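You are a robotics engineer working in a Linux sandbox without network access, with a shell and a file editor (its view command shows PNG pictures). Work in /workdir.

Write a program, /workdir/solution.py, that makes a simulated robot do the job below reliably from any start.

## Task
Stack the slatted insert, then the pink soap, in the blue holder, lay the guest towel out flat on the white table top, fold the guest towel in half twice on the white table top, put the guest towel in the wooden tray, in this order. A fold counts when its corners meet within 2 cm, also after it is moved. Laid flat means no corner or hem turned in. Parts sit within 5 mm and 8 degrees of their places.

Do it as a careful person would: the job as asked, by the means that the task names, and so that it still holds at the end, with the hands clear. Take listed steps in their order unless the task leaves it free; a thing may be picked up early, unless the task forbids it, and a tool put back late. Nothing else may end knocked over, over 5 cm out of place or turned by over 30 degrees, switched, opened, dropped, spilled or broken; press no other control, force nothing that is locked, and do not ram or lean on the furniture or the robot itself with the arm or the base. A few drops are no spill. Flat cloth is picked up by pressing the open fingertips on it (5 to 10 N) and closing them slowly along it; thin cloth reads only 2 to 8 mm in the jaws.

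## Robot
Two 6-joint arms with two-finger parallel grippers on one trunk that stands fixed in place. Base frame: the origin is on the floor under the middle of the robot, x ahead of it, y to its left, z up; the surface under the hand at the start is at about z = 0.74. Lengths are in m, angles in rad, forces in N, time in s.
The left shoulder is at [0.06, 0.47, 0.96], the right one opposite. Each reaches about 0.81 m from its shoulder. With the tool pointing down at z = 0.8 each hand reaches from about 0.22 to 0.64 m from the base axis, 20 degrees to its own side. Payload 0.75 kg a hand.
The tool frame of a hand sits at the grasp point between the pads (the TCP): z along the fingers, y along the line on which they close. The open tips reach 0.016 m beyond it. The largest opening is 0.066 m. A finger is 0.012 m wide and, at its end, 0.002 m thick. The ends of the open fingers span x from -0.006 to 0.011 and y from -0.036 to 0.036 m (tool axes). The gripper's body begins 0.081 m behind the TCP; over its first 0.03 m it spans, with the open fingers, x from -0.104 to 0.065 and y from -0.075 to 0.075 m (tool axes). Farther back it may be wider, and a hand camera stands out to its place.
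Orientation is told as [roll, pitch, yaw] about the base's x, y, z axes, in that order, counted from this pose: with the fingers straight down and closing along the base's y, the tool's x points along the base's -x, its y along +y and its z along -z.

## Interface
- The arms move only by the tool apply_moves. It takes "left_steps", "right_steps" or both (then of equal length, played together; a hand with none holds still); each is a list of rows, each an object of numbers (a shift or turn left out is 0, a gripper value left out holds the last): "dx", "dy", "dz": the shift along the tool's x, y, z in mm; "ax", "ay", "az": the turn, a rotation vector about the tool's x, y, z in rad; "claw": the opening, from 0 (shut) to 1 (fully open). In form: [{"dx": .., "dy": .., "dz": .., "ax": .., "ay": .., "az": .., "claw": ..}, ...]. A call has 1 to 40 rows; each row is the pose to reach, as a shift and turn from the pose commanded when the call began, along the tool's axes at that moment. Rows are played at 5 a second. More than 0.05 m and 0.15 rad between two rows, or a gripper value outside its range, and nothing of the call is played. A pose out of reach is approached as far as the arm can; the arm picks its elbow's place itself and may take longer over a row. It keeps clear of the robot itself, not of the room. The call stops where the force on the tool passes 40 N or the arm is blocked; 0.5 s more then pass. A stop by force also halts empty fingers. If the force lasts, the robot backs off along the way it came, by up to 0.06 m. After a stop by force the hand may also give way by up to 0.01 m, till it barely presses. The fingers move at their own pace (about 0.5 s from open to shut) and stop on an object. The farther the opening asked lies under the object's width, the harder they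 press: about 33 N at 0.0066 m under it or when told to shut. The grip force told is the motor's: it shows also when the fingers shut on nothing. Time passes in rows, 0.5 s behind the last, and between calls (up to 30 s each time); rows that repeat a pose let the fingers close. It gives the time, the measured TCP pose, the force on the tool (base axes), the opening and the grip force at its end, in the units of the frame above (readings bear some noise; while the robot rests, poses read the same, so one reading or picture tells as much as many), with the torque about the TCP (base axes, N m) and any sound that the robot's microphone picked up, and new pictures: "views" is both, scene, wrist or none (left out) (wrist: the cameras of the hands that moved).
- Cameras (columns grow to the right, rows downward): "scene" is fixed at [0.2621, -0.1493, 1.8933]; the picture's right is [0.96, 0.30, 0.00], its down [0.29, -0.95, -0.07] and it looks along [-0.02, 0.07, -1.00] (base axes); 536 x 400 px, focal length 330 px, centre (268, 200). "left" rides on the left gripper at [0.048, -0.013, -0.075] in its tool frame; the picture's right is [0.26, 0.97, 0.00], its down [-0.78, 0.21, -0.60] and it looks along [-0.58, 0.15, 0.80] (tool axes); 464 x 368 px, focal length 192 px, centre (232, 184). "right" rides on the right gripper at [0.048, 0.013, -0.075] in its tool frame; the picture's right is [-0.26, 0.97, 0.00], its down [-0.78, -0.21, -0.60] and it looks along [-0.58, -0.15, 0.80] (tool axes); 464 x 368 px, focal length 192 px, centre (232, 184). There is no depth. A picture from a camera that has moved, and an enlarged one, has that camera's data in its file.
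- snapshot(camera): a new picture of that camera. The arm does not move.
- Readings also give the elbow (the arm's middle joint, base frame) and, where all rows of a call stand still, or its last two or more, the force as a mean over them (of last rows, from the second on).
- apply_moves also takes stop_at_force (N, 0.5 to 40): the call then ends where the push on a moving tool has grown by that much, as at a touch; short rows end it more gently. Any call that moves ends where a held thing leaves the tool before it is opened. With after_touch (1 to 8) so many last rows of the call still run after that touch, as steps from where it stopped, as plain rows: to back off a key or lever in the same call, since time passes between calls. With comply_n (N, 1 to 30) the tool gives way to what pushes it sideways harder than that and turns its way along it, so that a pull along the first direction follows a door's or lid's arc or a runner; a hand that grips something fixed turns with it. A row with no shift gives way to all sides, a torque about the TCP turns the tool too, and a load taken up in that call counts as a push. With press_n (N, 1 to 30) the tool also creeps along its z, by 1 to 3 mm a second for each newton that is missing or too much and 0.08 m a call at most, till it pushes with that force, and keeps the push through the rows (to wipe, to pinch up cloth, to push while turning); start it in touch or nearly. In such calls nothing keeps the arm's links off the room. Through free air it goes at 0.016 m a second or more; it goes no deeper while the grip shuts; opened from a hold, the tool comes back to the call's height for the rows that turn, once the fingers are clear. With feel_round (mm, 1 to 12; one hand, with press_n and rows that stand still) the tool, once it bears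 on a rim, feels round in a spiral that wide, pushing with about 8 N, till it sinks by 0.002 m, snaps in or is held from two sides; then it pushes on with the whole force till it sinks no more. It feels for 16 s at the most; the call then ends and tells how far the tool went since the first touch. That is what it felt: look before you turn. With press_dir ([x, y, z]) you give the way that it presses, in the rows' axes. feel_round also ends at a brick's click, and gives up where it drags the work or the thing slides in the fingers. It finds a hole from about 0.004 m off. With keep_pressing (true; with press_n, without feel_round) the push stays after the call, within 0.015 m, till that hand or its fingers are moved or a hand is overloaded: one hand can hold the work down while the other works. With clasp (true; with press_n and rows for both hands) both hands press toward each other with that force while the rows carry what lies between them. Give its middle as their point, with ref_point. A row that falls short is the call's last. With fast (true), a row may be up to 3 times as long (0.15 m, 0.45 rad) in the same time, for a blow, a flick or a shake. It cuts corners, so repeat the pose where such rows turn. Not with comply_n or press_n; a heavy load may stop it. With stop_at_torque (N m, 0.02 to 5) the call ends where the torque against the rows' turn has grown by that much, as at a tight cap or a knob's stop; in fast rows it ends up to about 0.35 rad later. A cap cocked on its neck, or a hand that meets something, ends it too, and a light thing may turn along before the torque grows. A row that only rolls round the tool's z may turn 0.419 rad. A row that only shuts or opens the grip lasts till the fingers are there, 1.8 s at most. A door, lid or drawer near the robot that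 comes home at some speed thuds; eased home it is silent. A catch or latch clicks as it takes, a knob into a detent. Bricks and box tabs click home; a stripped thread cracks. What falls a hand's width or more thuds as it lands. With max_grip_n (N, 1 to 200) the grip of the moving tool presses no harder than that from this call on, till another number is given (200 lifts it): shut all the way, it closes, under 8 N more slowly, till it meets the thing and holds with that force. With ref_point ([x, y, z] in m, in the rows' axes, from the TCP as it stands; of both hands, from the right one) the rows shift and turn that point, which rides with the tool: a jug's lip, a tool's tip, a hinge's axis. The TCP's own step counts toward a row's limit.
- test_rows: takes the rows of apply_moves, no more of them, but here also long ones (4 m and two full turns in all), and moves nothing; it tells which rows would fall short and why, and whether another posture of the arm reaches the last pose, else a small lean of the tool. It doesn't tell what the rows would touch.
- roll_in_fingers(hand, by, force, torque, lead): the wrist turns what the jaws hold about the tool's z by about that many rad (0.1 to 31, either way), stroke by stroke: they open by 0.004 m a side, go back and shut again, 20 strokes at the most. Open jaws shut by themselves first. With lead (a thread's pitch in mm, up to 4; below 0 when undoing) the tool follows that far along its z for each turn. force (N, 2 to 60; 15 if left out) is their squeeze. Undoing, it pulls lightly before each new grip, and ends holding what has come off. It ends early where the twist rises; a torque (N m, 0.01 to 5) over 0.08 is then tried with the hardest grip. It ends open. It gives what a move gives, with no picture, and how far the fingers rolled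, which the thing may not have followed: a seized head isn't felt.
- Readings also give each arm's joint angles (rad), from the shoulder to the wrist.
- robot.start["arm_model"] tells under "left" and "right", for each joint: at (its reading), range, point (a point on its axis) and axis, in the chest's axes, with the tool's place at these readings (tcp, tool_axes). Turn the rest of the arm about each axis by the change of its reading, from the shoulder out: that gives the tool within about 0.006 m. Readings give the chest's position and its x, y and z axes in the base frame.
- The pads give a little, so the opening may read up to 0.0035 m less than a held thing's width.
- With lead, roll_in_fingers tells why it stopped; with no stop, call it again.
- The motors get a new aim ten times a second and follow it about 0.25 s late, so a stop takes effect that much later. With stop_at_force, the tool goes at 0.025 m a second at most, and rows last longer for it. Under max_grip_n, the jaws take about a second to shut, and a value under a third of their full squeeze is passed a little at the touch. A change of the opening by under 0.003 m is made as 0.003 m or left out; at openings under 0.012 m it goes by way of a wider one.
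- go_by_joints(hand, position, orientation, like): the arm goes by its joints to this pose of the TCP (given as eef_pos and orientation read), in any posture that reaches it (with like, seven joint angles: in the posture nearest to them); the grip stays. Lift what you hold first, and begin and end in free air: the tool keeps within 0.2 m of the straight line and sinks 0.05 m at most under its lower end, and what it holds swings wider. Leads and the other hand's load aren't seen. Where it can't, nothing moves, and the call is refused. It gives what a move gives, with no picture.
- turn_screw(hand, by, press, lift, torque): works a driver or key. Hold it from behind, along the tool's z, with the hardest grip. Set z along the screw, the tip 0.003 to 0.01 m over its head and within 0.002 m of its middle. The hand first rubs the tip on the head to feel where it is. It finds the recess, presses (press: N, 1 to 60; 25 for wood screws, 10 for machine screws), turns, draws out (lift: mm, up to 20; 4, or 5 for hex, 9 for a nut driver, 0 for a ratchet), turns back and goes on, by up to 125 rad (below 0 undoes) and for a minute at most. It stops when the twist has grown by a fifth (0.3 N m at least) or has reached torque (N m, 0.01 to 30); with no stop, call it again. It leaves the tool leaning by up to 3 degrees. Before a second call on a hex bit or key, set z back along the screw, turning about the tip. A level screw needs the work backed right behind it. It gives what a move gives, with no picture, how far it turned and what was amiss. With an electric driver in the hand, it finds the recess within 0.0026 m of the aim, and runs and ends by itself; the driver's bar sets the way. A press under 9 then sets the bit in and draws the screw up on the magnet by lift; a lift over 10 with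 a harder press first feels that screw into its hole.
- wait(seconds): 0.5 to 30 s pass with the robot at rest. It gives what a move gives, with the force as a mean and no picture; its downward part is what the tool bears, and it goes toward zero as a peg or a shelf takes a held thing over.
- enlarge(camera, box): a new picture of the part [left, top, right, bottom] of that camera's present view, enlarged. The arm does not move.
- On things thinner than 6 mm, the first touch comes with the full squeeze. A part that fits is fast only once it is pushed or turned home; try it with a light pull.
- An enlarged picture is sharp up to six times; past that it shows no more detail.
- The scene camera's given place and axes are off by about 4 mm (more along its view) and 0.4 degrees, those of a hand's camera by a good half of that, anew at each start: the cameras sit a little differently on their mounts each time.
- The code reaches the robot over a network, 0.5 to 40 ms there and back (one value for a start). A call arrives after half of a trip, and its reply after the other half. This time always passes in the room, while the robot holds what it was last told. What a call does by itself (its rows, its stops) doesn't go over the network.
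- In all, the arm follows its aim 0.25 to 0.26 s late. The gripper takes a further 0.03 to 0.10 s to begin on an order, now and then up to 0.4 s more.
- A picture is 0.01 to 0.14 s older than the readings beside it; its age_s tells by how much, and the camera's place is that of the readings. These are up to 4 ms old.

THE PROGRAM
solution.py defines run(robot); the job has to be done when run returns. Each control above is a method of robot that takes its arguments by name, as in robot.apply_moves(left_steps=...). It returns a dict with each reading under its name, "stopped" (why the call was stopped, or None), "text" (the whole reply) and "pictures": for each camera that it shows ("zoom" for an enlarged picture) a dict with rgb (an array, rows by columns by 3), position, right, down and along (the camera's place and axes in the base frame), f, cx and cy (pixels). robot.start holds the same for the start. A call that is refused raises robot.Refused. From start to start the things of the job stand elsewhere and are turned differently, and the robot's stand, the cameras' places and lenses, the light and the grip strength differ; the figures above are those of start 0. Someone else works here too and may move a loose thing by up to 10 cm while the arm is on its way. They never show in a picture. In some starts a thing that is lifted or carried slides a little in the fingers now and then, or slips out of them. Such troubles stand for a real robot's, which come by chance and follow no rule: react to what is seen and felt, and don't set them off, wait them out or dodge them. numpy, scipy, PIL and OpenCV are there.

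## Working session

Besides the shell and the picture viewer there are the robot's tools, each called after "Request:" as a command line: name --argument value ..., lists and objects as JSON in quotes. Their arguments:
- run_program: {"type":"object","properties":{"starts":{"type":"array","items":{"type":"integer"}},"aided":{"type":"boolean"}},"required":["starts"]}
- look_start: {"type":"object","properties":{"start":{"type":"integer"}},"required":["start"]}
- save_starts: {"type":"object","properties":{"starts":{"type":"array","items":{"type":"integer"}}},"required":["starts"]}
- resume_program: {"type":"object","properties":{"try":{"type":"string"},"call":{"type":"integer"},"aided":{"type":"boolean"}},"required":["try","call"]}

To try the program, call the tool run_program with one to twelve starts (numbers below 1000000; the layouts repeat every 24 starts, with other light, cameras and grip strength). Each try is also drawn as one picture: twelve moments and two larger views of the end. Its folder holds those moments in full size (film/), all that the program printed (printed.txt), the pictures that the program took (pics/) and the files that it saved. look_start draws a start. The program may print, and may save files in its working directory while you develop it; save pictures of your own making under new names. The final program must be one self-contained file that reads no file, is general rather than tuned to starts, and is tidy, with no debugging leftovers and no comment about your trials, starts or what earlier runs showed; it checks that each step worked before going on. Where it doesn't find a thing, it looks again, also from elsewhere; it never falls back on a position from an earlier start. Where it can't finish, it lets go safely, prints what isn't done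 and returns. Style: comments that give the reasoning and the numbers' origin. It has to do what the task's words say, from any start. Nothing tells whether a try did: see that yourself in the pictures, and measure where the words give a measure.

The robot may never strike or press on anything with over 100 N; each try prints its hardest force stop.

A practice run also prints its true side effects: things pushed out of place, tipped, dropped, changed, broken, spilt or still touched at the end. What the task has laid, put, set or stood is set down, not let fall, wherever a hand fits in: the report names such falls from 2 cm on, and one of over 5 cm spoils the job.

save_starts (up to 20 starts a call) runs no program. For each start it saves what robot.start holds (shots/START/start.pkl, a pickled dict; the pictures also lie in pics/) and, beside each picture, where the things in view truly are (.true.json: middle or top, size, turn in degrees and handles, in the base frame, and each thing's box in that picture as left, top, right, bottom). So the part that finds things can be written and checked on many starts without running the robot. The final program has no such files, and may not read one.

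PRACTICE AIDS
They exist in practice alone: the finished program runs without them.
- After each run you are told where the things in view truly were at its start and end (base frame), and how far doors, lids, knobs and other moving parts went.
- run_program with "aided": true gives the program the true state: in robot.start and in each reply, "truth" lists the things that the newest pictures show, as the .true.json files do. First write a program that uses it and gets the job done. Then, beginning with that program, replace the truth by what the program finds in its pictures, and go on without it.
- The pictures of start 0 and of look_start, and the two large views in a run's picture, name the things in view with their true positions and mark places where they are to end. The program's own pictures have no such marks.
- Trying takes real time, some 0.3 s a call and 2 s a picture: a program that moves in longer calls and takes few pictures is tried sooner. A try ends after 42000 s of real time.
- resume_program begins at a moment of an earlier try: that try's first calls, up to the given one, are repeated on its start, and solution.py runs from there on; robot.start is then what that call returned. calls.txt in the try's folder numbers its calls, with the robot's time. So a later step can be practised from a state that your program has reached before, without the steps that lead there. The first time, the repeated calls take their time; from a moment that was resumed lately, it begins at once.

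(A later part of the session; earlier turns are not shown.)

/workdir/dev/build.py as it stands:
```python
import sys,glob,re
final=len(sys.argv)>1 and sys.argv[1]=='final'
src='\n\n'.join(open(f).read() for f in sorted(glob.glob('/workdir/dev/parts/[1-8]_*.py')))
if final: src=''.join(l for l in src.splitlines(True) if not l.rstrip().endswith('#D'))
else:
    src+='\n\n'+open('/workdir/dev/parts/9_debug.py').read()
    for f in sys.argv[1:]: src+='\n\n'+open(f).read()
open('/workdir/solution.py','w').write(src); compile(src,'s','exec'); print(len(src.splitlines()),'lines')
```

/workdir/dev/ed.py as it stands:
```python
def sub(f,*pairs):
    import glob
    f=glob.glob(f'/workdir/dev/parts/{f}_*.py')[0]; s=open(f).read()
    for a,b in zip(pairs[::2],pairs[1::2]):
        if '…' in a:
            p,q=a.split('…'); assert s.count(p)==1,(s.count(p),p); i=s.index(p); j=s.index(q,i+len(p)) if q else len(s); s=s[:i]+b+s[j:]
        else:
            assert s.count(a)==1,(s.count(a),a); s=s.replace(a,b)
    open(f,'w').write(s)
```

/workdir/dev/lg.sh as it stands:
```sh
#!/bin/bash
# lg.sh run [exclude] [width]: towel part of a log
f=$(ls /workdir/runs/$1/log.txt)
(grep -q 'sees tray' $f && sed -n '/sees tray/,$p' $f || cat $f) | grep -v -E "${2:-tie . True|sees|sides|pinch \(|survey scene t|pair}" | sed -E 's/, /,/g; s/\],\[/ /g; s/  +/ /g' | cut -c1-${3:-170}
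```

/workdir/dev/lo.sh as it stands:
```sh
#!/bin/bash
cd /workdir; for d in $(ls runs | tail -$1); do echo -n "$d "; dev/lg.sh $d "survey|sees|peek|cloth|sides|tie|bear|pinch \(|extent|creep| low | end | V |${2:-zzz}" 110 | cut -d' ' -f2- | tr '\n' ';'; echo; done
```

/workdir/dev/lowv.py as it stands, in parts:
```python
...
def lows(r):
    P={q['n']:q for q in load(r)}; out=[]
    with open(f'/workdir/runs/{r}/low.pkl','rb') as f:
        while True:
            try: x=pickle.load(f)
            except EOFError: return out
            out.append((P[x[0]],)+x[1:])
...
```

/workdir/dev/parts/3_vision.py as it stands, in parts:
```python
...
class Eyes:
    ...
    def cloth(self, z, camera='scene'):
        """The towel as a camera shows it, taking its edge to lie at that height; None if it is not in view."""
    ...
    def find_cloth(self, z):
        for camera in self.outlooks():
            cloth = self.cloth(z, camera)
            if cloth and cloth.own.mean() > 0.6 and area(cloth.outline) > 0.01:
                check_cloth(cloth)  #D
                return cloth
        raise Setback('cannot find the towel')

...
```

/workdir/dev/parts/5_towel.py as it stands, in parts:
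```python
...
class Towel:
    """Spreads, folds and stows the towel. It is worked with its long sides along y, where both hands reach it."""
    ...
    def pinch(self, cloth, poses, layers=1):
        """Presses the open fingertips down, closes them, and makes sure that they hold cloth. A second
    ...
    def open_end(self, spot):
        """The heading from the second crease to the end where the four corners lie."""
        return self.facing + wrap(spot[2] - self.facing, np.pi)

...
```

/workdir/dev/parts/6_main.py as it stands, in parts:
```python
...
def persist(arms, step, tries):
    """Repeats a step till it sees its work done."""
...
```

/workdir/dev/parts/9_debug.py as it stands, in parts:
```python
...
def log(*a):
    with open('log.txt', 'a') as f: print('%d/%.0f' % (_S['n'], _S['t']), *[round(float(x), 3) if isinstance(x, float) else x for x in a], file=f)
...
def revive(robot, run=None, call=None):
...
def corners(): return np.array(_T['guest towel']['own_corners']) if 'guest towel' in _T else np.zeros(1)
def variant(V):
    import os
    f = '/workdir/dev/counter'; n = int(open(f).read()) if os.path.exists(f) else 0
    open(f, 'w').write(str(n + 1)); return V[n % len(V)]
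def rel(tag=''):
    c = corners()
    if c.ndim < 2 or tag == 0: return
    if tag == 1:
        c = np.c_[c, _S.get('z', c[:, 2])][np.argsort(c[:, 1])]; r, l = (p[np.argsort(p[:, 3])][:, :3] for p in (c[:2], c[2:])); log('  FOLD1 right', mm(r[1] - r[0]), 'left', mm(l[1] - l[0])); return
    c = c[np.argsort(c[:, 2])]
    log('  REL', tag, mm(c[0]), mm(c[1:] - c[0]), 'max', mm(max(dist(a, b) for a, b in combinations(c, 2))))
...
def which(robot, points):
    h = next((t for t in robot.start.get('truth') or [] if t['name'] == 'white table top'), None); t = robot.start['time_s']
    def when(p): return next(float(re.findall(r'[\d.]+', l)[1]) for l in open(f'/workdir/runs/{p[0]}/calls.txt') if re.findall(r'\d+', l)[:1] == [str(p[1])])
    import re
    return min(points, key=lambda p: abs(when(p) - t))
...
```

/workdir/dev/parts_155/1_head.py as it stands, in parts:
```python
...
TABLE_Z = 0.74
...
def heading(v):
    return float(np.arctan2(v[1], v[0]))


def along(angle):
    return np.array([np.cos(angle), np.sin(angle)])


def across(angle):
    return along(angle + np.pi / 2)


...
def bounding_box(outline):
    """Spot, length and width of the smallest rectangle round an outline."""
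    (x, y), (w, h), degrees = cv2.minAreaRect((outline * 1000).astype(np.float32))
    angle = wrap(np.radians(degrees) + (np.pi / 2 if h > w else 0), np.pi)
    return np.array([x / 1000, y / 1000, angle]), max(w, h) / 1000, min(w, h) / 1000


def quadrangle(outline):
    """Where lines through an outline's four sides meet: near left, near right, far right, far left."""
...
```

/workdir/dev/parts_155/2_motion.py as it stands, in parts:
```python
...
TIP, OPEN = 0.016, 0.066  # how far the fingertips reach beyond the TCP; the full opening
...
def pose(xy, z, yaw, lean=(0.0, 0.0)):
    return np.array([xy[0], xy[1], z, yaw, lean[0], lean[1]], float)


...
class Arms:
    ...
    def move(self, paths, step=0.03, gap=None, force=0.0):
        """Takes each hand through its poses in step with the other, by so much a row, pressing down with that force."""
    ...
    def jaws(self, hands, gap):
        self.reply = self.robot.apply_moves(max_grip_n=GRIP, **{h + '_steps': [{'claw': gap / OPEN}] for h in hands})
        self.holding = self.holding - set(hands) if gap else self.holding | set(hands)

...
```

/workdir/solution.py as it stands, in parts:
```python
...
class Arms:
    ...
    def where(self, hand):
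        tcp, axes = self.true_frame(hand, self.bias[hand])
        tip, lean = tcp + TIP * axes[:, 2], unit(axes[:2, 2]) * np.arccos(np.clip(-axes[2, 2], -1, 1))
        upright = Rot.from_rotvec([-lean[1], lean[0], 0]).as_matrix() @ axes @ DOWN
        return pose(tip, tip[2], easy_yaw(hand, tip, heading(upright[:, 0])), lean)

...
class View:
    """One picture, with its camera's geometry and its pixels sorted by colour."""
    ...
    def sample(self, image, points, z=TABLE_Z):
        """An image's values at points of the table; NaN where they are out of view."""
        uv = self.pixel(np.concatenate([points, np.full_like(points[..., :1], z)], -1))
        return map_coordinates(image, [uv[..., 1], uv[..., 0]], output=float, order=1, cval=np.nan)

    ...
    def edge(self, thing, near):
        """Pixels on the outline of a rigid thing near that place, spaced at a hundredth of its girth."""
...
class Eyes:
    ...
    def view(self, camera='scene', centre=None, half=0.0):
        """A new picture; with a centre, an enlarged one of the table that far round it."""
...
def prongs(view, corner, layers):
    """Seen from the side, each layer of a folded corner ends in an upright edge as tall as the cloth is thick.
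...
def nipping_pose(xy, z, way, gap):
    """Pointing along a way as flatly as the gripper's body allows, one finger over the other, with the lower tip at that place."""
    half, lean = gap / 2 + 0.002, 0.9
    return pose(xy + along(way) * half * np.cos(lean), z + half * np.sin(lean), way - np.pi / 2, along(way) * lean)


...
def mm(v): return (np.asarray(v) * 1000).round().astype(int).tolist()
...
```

View /workdir/m1.png

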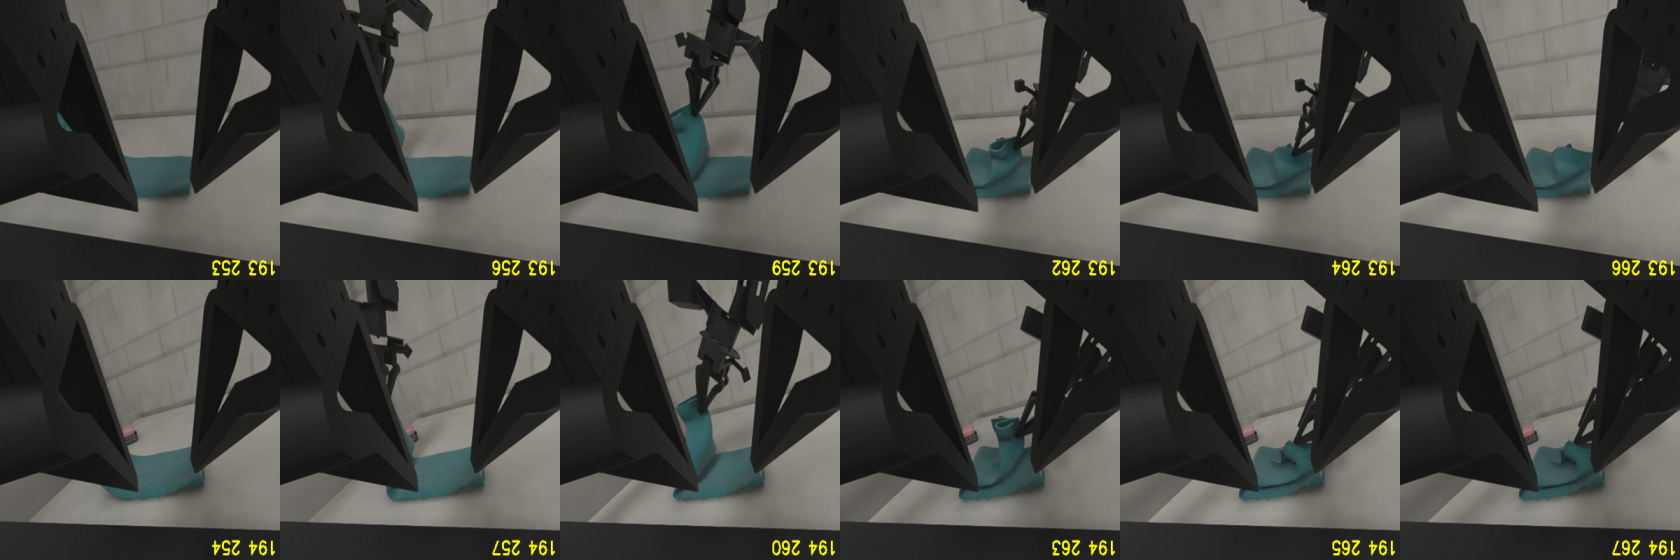

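```bash
cd /workdir
cat > dev/x15.py <<'E'
PTS = [('155_start10', 234), ('155_start5', 231), ('155_start9', 616), ('155_start18', 350), ('155_start21', 276), ('155_start1', 193)]
def fold2(self, cloth):
    arms = self.arms; depth, side, twist, short, z = V = variant(VS); log('V', V)
    near_left, near_right, far_right, far_left = quadrangle(cloth.outline)
    left, right = (near_left + far_left) / 2, (near_right + far_right) / 2
    way = heading(right - left)
    def on_strip(end, ahead, z, pitch, tw=0): return pose(end + along(way) * ahead + across(way) * side, z, way - tw, along(way - tw) * pitch)
    self.pinch(cloth, {LEFT: on_strip(left, depth, TABLE_Z + 0.006, .8)}, layers=2)
    way, right = -np.pi / 2, np.array([0.39, 0.11])
    arms.move({LEFT: [on_strip(left, -0.03, 0.78, .7), on_strip(right, -0.34, 0.86, 0.4)]})
    drawn = self.eyes.cloth(cloth.z)
    near_left, near_right, far_right, far_left = quadrangle(drawn.outline[drawn.outline[:, 1] < drawn.outline[:, 1].min() + 0.12])
    right, way = (near_right + far_right) / 2, heading(far_right - near_right) - np.pi / 2
    arms.move({LEFT: [on_strip(right, *stage) for stage in ((-0.30, 0.88, 0.3), (-0.20, 0.89, -0.2), (-0.12, 0.86, -0.5), (-short, z, -0.65, twist))]})
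    arms.jaws([LEFT], OPEN)
    arms.move({LEFT: on_strip(right, 0, z + .05, -0.45, twist)}, step=0.01)
    arms.move({LEFT: on_strip(right, -0.03, 0.92, 0.0)})
Towel.fold_across = fold2
def run(robot):
    arms, eyes, towel, stack = revive(robot, *which(robot, PTS))
    persist(arms, towel.step, 2 - towel.folds); c = eyes.find_cloth(.752); rel(towel.folds)
    if np.ptp(corners()[:, 1]) > .04:
        spot, length, width = bounding_box(c.outline); end = towel.open_end(spot)
        corner = spot[:2] + along(end) * length / 2 + across(end) * width / 2; yaw = end + .7
        arms.move({LEFT: [pose(corner - along(yaw) * .16, .86, yaw), pose(corner - along(yaw) * .16, .80, yaw)]}, gap=.02)
        arms.move({LEFT: [pose(corner - along(yaw) * b, z, yaw) for b, z in ((.15, .773), (0, .773), (-.02, .82))]}, step=.012)
        c = eyes.find_cloth(.752); rel(towel.folds)
VS = [(.028, .018, 0, .037, .79), (.028, .006, .6, .037, .79), (.028, .006, 0, .045, .82)]
E
echo 0 > dev/counter; python3 dev/build.py dev/x15.py
```

```text
1443 lines
```

Request:
resume_program --try "155_start5" --call 231 --aided true

```text
start 5: the program ran to its end; ended at 385 s after 26 calls; force stops 0; side effects: none; picture: runs/195_start5/film.png
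truly, at the start (base frame, m): soap holder middle [0.702, 0.304, 0.748], turned 30.0 degrees; slatted insert middle [0.549, 0.301, 0.748], turned -95.0 degrees; guest soap middle [0.593, 0.037, 0.753], turned -121.0 degrees; guest towel middle [0.312, 0.338, 0.758], its own corners [[0.318, 0.448, 0.743], [0.258, 0.33, 0.743], [0.284, 0.201, 0.743], [0.409, 0.437, 0.744]], 38% lying open; white table top top [0.52, -0.02, 0.74], turned -90.0 degrees; towel tray top [0.496, -0.392, 0.746], turned -65.0 degrees; wooden tray middle [0.496, -0.392, 0.751], turned -65.0 degrees
truly, at the end (base frame, m): soap holder middle [0.594, 0.507, 0.748], turned 31.0 degrees; slatted insert middle [0.593, 0.509, 0.754], turned -149.0 degrees; guest soap middle [0.594, 0.505, 0.776], turned -149.0 degrees; guest towel middle [0.417, 0.214, 0.755], its own corners [[0.497, 0.115, 0.761], [0.479, 0.125, 0.747], [0.47, 0.125, 0.743], [0.501, 0.155, 0.787]], 26% lying open; white table top top [0.52, -0.02, 0.74], turned -90.0 degrees; towel tray top [0.496, -0.392, 0.746], turned -65.0 degrees
```

Request:
resume_program --try "155_start5" --call 231 --aided true

```text
start 5: the program ran to its end; ended at 387 s after 26 calls; force stops 0; side effects: none; picture: runs/196_start5/film.png
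truly, at the start (base frame, m): soap holder middle [0.702, 0.304, 0.748], turned 30.0 degrees; slatted insert middle [0.549, 0.301, 0.748], turned -95.0 degrees; guest soap middle [0.593, 0.037, 0.753], turned -121.0 degrees; guest towel middle [0.312, 0.338, 0.758], its own corners [[0.318, 0.448, 0.743], [0.258, 0.33, 0.743], [0.284, 0.201, 0.743], [0.409, 0.437, 0.744]], 38% lying open; white table top top [0.52, -0.02, 0.74], turned -90.0 degrees; towel tray top [0.496, -0.392, 0.746], turned -65.0 degrees; wooden tray middle [0.496, -0.392, 0.751], turned -65.0 degrees
truly, at the end (base frame, m): soap holder middle [0.594, 0.507, 0.748], turned 31.0 degrees; slatted insert middle [0.593, 0.509, 0.754], turned -149.0 degrees; guest soap middle [0.594, 0.505, 0.776], turned -149.0 degrees; guest towel middle [0.404, 0.217, 0.756], its own corners [[0.467, 0.109, 0.761], [0.473, 0.129, 0.747], [0.464, 0.129, 0.743], [0.469, 0.133, 0.786]], 24% lying open; white table top top [0.52, -0.02, 0.74], turned -90.0 degrees; towel tray top [0.496, -0.392, 0.746], turned -65.0 degrees
```

Request:
resume_program --try "155_start5" --call 231 --aided true

```text
start 5: the program ran to its end; ended at 398 s after 32 calls; force stops 0; side effects: none; picture: runs/197_start5/film.png
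truly, at the start (base frame, m): soap holder middle [0.702, 0.304, 0.748], turned 30.0 degrees; slatted insert middle [0.549, 0.301, 0.748], turned -95.0 degrees; guest soap middle [0.593, 0.037, 0.753], turned -121.0 degrees; guest towel middle [0.312, 0.338, 0.758], its own corners [[0.318, 0.448, 0.743], [0.258, 0.33, 0.743], [0.284, 0.201, 0.743], [0.409, 0.437, 0.744]], 38% lying open; white table top top [0.52, -0.02, 0.74], turned -90.0 degrees; towel tray top [0.496, -0.392, 0.746], turned -65.0 degrees; wooden tray middle [0.496, -0.392, 0.751], turned -65.0 degrees
truly, at the end (base frame, m): soap holder middle [0.594, 0.507, 0.748], turned 31.0 degrees; slatted insert middle [0.593, 0.509, 0.754], turned -149.0 degrees; guest soap middle [0.594, 0.505, 0.776], turned -149.0 degrees; guest towel middle [0.403, 0.204, 0.753], its own corners [[0.476, 0.101, 0.749], [0.472, 0.123, 0.748], [0.463, 0.123, 0.743], [0.487, 0.121, 0.762]], 27% lying open; white table top top [0.52, -0.02, 0.74], turned -90.0 degrees; towel tray top [0.496, -0.392, 0.746], turned -65.0 degrees
```

```bash
cd /workdir; dev/lo.sh 3
```

```text
195_start5 FOLD1 right [8,1,3] left [1,-8,11];gaps [91];REL 2 [470,125,743] [[9,0,4 27,-10,18 31,30,44]] max 43;
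196_start5 FOLD1 right [8,1,3] left [1,-8,11];gaps [97];REL 2 [464,129,743] [[9,0,4 3,-20,18 5,4,43]] max 24;
197_start5 FOLD1 right [8,1,3] left [1,-8,11];gaps [92];REL 2 [463,124,743] [[9,0,4 -37,118,23 19,7,40]] max 127;REL 2 [463,123,743] [[9,0,5 13,-22,6 24,-2,19]] max 26;
```

```bash
cd /workdir/dev; python3 - <<'E'
from ed import sub
sub(5,"def prongs(…def nipping_pose(",'''def prongs(view, corner):
    """Seen from the side, each layer of a folded corner ends in an upright edge, 4 mm tall like the cloth.
    Gives the direction across the line of sight, and the reach in that direction and the height of each such edge."""
    out, pitch = across(heading(corner - view.origin[:2])), 0.00025
    steps = np.arange(-0.04, 0.04, pitch)
    reach, height = np.meshgrid(steps, TABLE_Z + 0.015 + steps)
    mask = view.sample(view.mask('towel'), corner + reach[..., None] * out, height[..., None]) > 0.5
    profile = np.where(mask, reach, -1).max(1)
    upright = (abs(np.roll(profile, 2) - np.roll(profile, -2)) < 3.5 * pitch) & (profile > max(profile.max() - 0.026, -0.04))
    rows = np.flatnonzero(upright)
    edges = [run for run in np.split(rows, np.flatnonzero(np.diff(rows) > 1) + 1) if len(run) * pitch > 0.001]
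    layers = [part for run in edges for part in np.array_split(run, int(len(run) * pitch / 0.004 + 0.8))]
    return out, [(profile[part].mean(), steps[part].mean()) for part in layers]


def triangulated(sights, count):
    """Where so many corners lie against each other, from the prongs of those three sights that agree best; None if none do."""
    best = 0.0015, None
    for three in combinations([sight for sight in sights if len(sight[1]) < 7], 3):
        outs = np.array([out for out, _ in three])
        for choice in product(*(combinations(seen, count) for _, seen in three)):
            reach, height = np.moveaxis(choice - np.mean(choice, 1, keepdims=True), 2, 0)
            places = np.linalg.pinv(outs) @ reach
            misfit = abs(outs @ places - reach).max() * 2 + np.ptp(height, axis=0).max() / 4
            if misfit < best[0]:
                best = misfit, places.T
    log('  prongs', [len(s[1]) for s in sights], count, best[0] * 1000, best[1] is not None and mm(best[1][1:] - best[1][0]))  #D
    return best[1]


''')
sub(1,"combinations, dropwhile","combinations, dropwhile, product")
E
cd ..; python3 dev/build.py; cat > dev/t12.py <<'E'
import sys,os; sys.path[:0]=['/workdir','/workdir/dev']
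import solution as S; from solution import *; from lowv import lows
S.log=lambda *a: print(*[round(x,2) if isinstance(x,float) else x for x in a])
for r in sys.argv[1:]:
    L=lows(r); groups=[]
    for x in L:
        if groups and np.allclose(groups[-1][-1][4],x[4]): groups[-1].append(x)
        else: groups.append([x])
    for g in groups:
        sights=[]
        for q,o,ax,w,corner,end,c in g[:5]:
            v=View(q,w); v.origin,v.axes=o,ax; sights.append(prongs(v,corner))
            if os.environ.get('V'): print('   ',q['n'],mm(sights[-1][1]))
        c=c[np.argsort(c[:,2])] if c.ndim>1 else np.zeros((4,3)); print(r,q['cam'],q['n'],mm(c[1:,:2]-c[0,:2]))
        for n in (4,3,2):
            if triangulated(sights,n) is not None: break
E
V=1 python3 dev/t12.py 184_start9 185_start10 186_start5 | tr -d ' '
```

```text
1429 lines
671[[0,-2],[4,6],[-12,12],[-3,18],[-7,23]]
674[[-3,-3],[1,5],[-5,16],[-9,21]]
677[[-6,-5],[-2,3],[-7,15],[-10,20]]
680[[-10,-4],[-7,4],[-10,15],[-13,20]]
184_start9left680[[5,0],[-4,3],[-8,3]]
prongs[5,4,4,4]40.13[[4,0],[-4,3],[-8,3]]
726[[-29,-39],[-27,-36],[-26,-35],[-26,-33],[-23,-30],[-22,-28],[-19,-23],[-16,-19],[-13,-15],[-12,-12],[-13,-7],[-11,-3],[-10,-1],[-9,4],[-10,8]]
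729[[-20,-20],[-15,-9],[-9,-2],[-10,2],[-12,8]]
732[[-11,-13],[-7,-2],[-10,2],[-13,7]]
735[[-10,-12],[-12,-8],[-6,-2],[-9,3],[-13,8]]
738[[-10,-12],[-10,-9],[-5,-1],[-9,5],[-14,10],[-16,15],[-18,18],[-19,22],[-20,26],[-22,29],[-24,31]]
184_start9right738[[5,-2],[0,2],[-4,4]]
prongs[15,5,4,5,11]41.5False
prongs[15,5,4,5,11]30.19[[-5,4],[-10,6]]
285[[-9,-5],[-13,2],[-14,5],[-16,9],[-9,16],[-15,23]]
288[[-14,-8],[-18,0],[-21,4],[-12,14],[-18,21]]
291[[-19,-11],[-23,-4],[-25,-1],[-26,1],[-15,12],[-20,19]]
294[[-21,-12],[-25,-4],[-27,-2],[-16,11],[-21,18]]
185_start10left294[[-1,-5],[-6,9],[-12,6]]
prongs[6,5,6,5]40.34[[-3,-5],[-7,9],[-12,5]]
362[[-6,-32],[-4,-29],[-3,-27],[-1,-23],[1,-20],[3,-16],[6,-11],[4,-7],[6,-3],[2,1],[3,5],[0,9]]
365[[7,-3],[3,6],[-2,10]]
368[[9,0],[4,8],[-2,12]]
371[[11,1],[6,9],[-2,14]]
374[[12,1],[9,5],[7,9],[2,16],[0,19],[-2,23],[-4,26],[-8,31],[-9,34]]
185_start10right374[[3,1],[0,-3],[-7,-8]]
prongs[12,3,3,3,9]41.5False
prongs[12,3,3,3,9]30.17[[-3,-4],[-10,-8]]
280[[-17,-7],[-14,-3],[-2,8]]
283[[-19,-8],[-13,-4],[-2,7]]
286[[-21,-9],[-15,-5],[-3,6]]
289[[-21,-9],[-15,-5],[-3,6]]
186_start5left289[[-1,8],[9,15],[-87,-46]]
prongs[3,3,3,3]41.5False
prongs[3,3,3,3]30.09[[-1,8],[8,16]]
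352[[-22,-36],[-20,-32],[-17,-26],[-13,-20],[-10,-16],[-9,-13],[-14,-7],[-13,-4],[-11,0]]
355[[-20,-24],[-12,-14],[-18,-10],[-10,-1]]
358[[-15,-11],[-19,-6],[-9,3]]
361[[-16,-9],[-6,5],[-22,18],[-23,20]]
364[[-15,-6],[-3,6],[-9,13],[-11,17],[-13,21],[-15,25],[-18,29],[-20,33]]
186_start5right364[[0,4],[16,5],[-80,-29]]
prongs[9,4,3,4,8]41.5False
prongs[9,4,3,4,8]31.5False
prongs[9,4,3,4,8]20.26[[15,2]]
```

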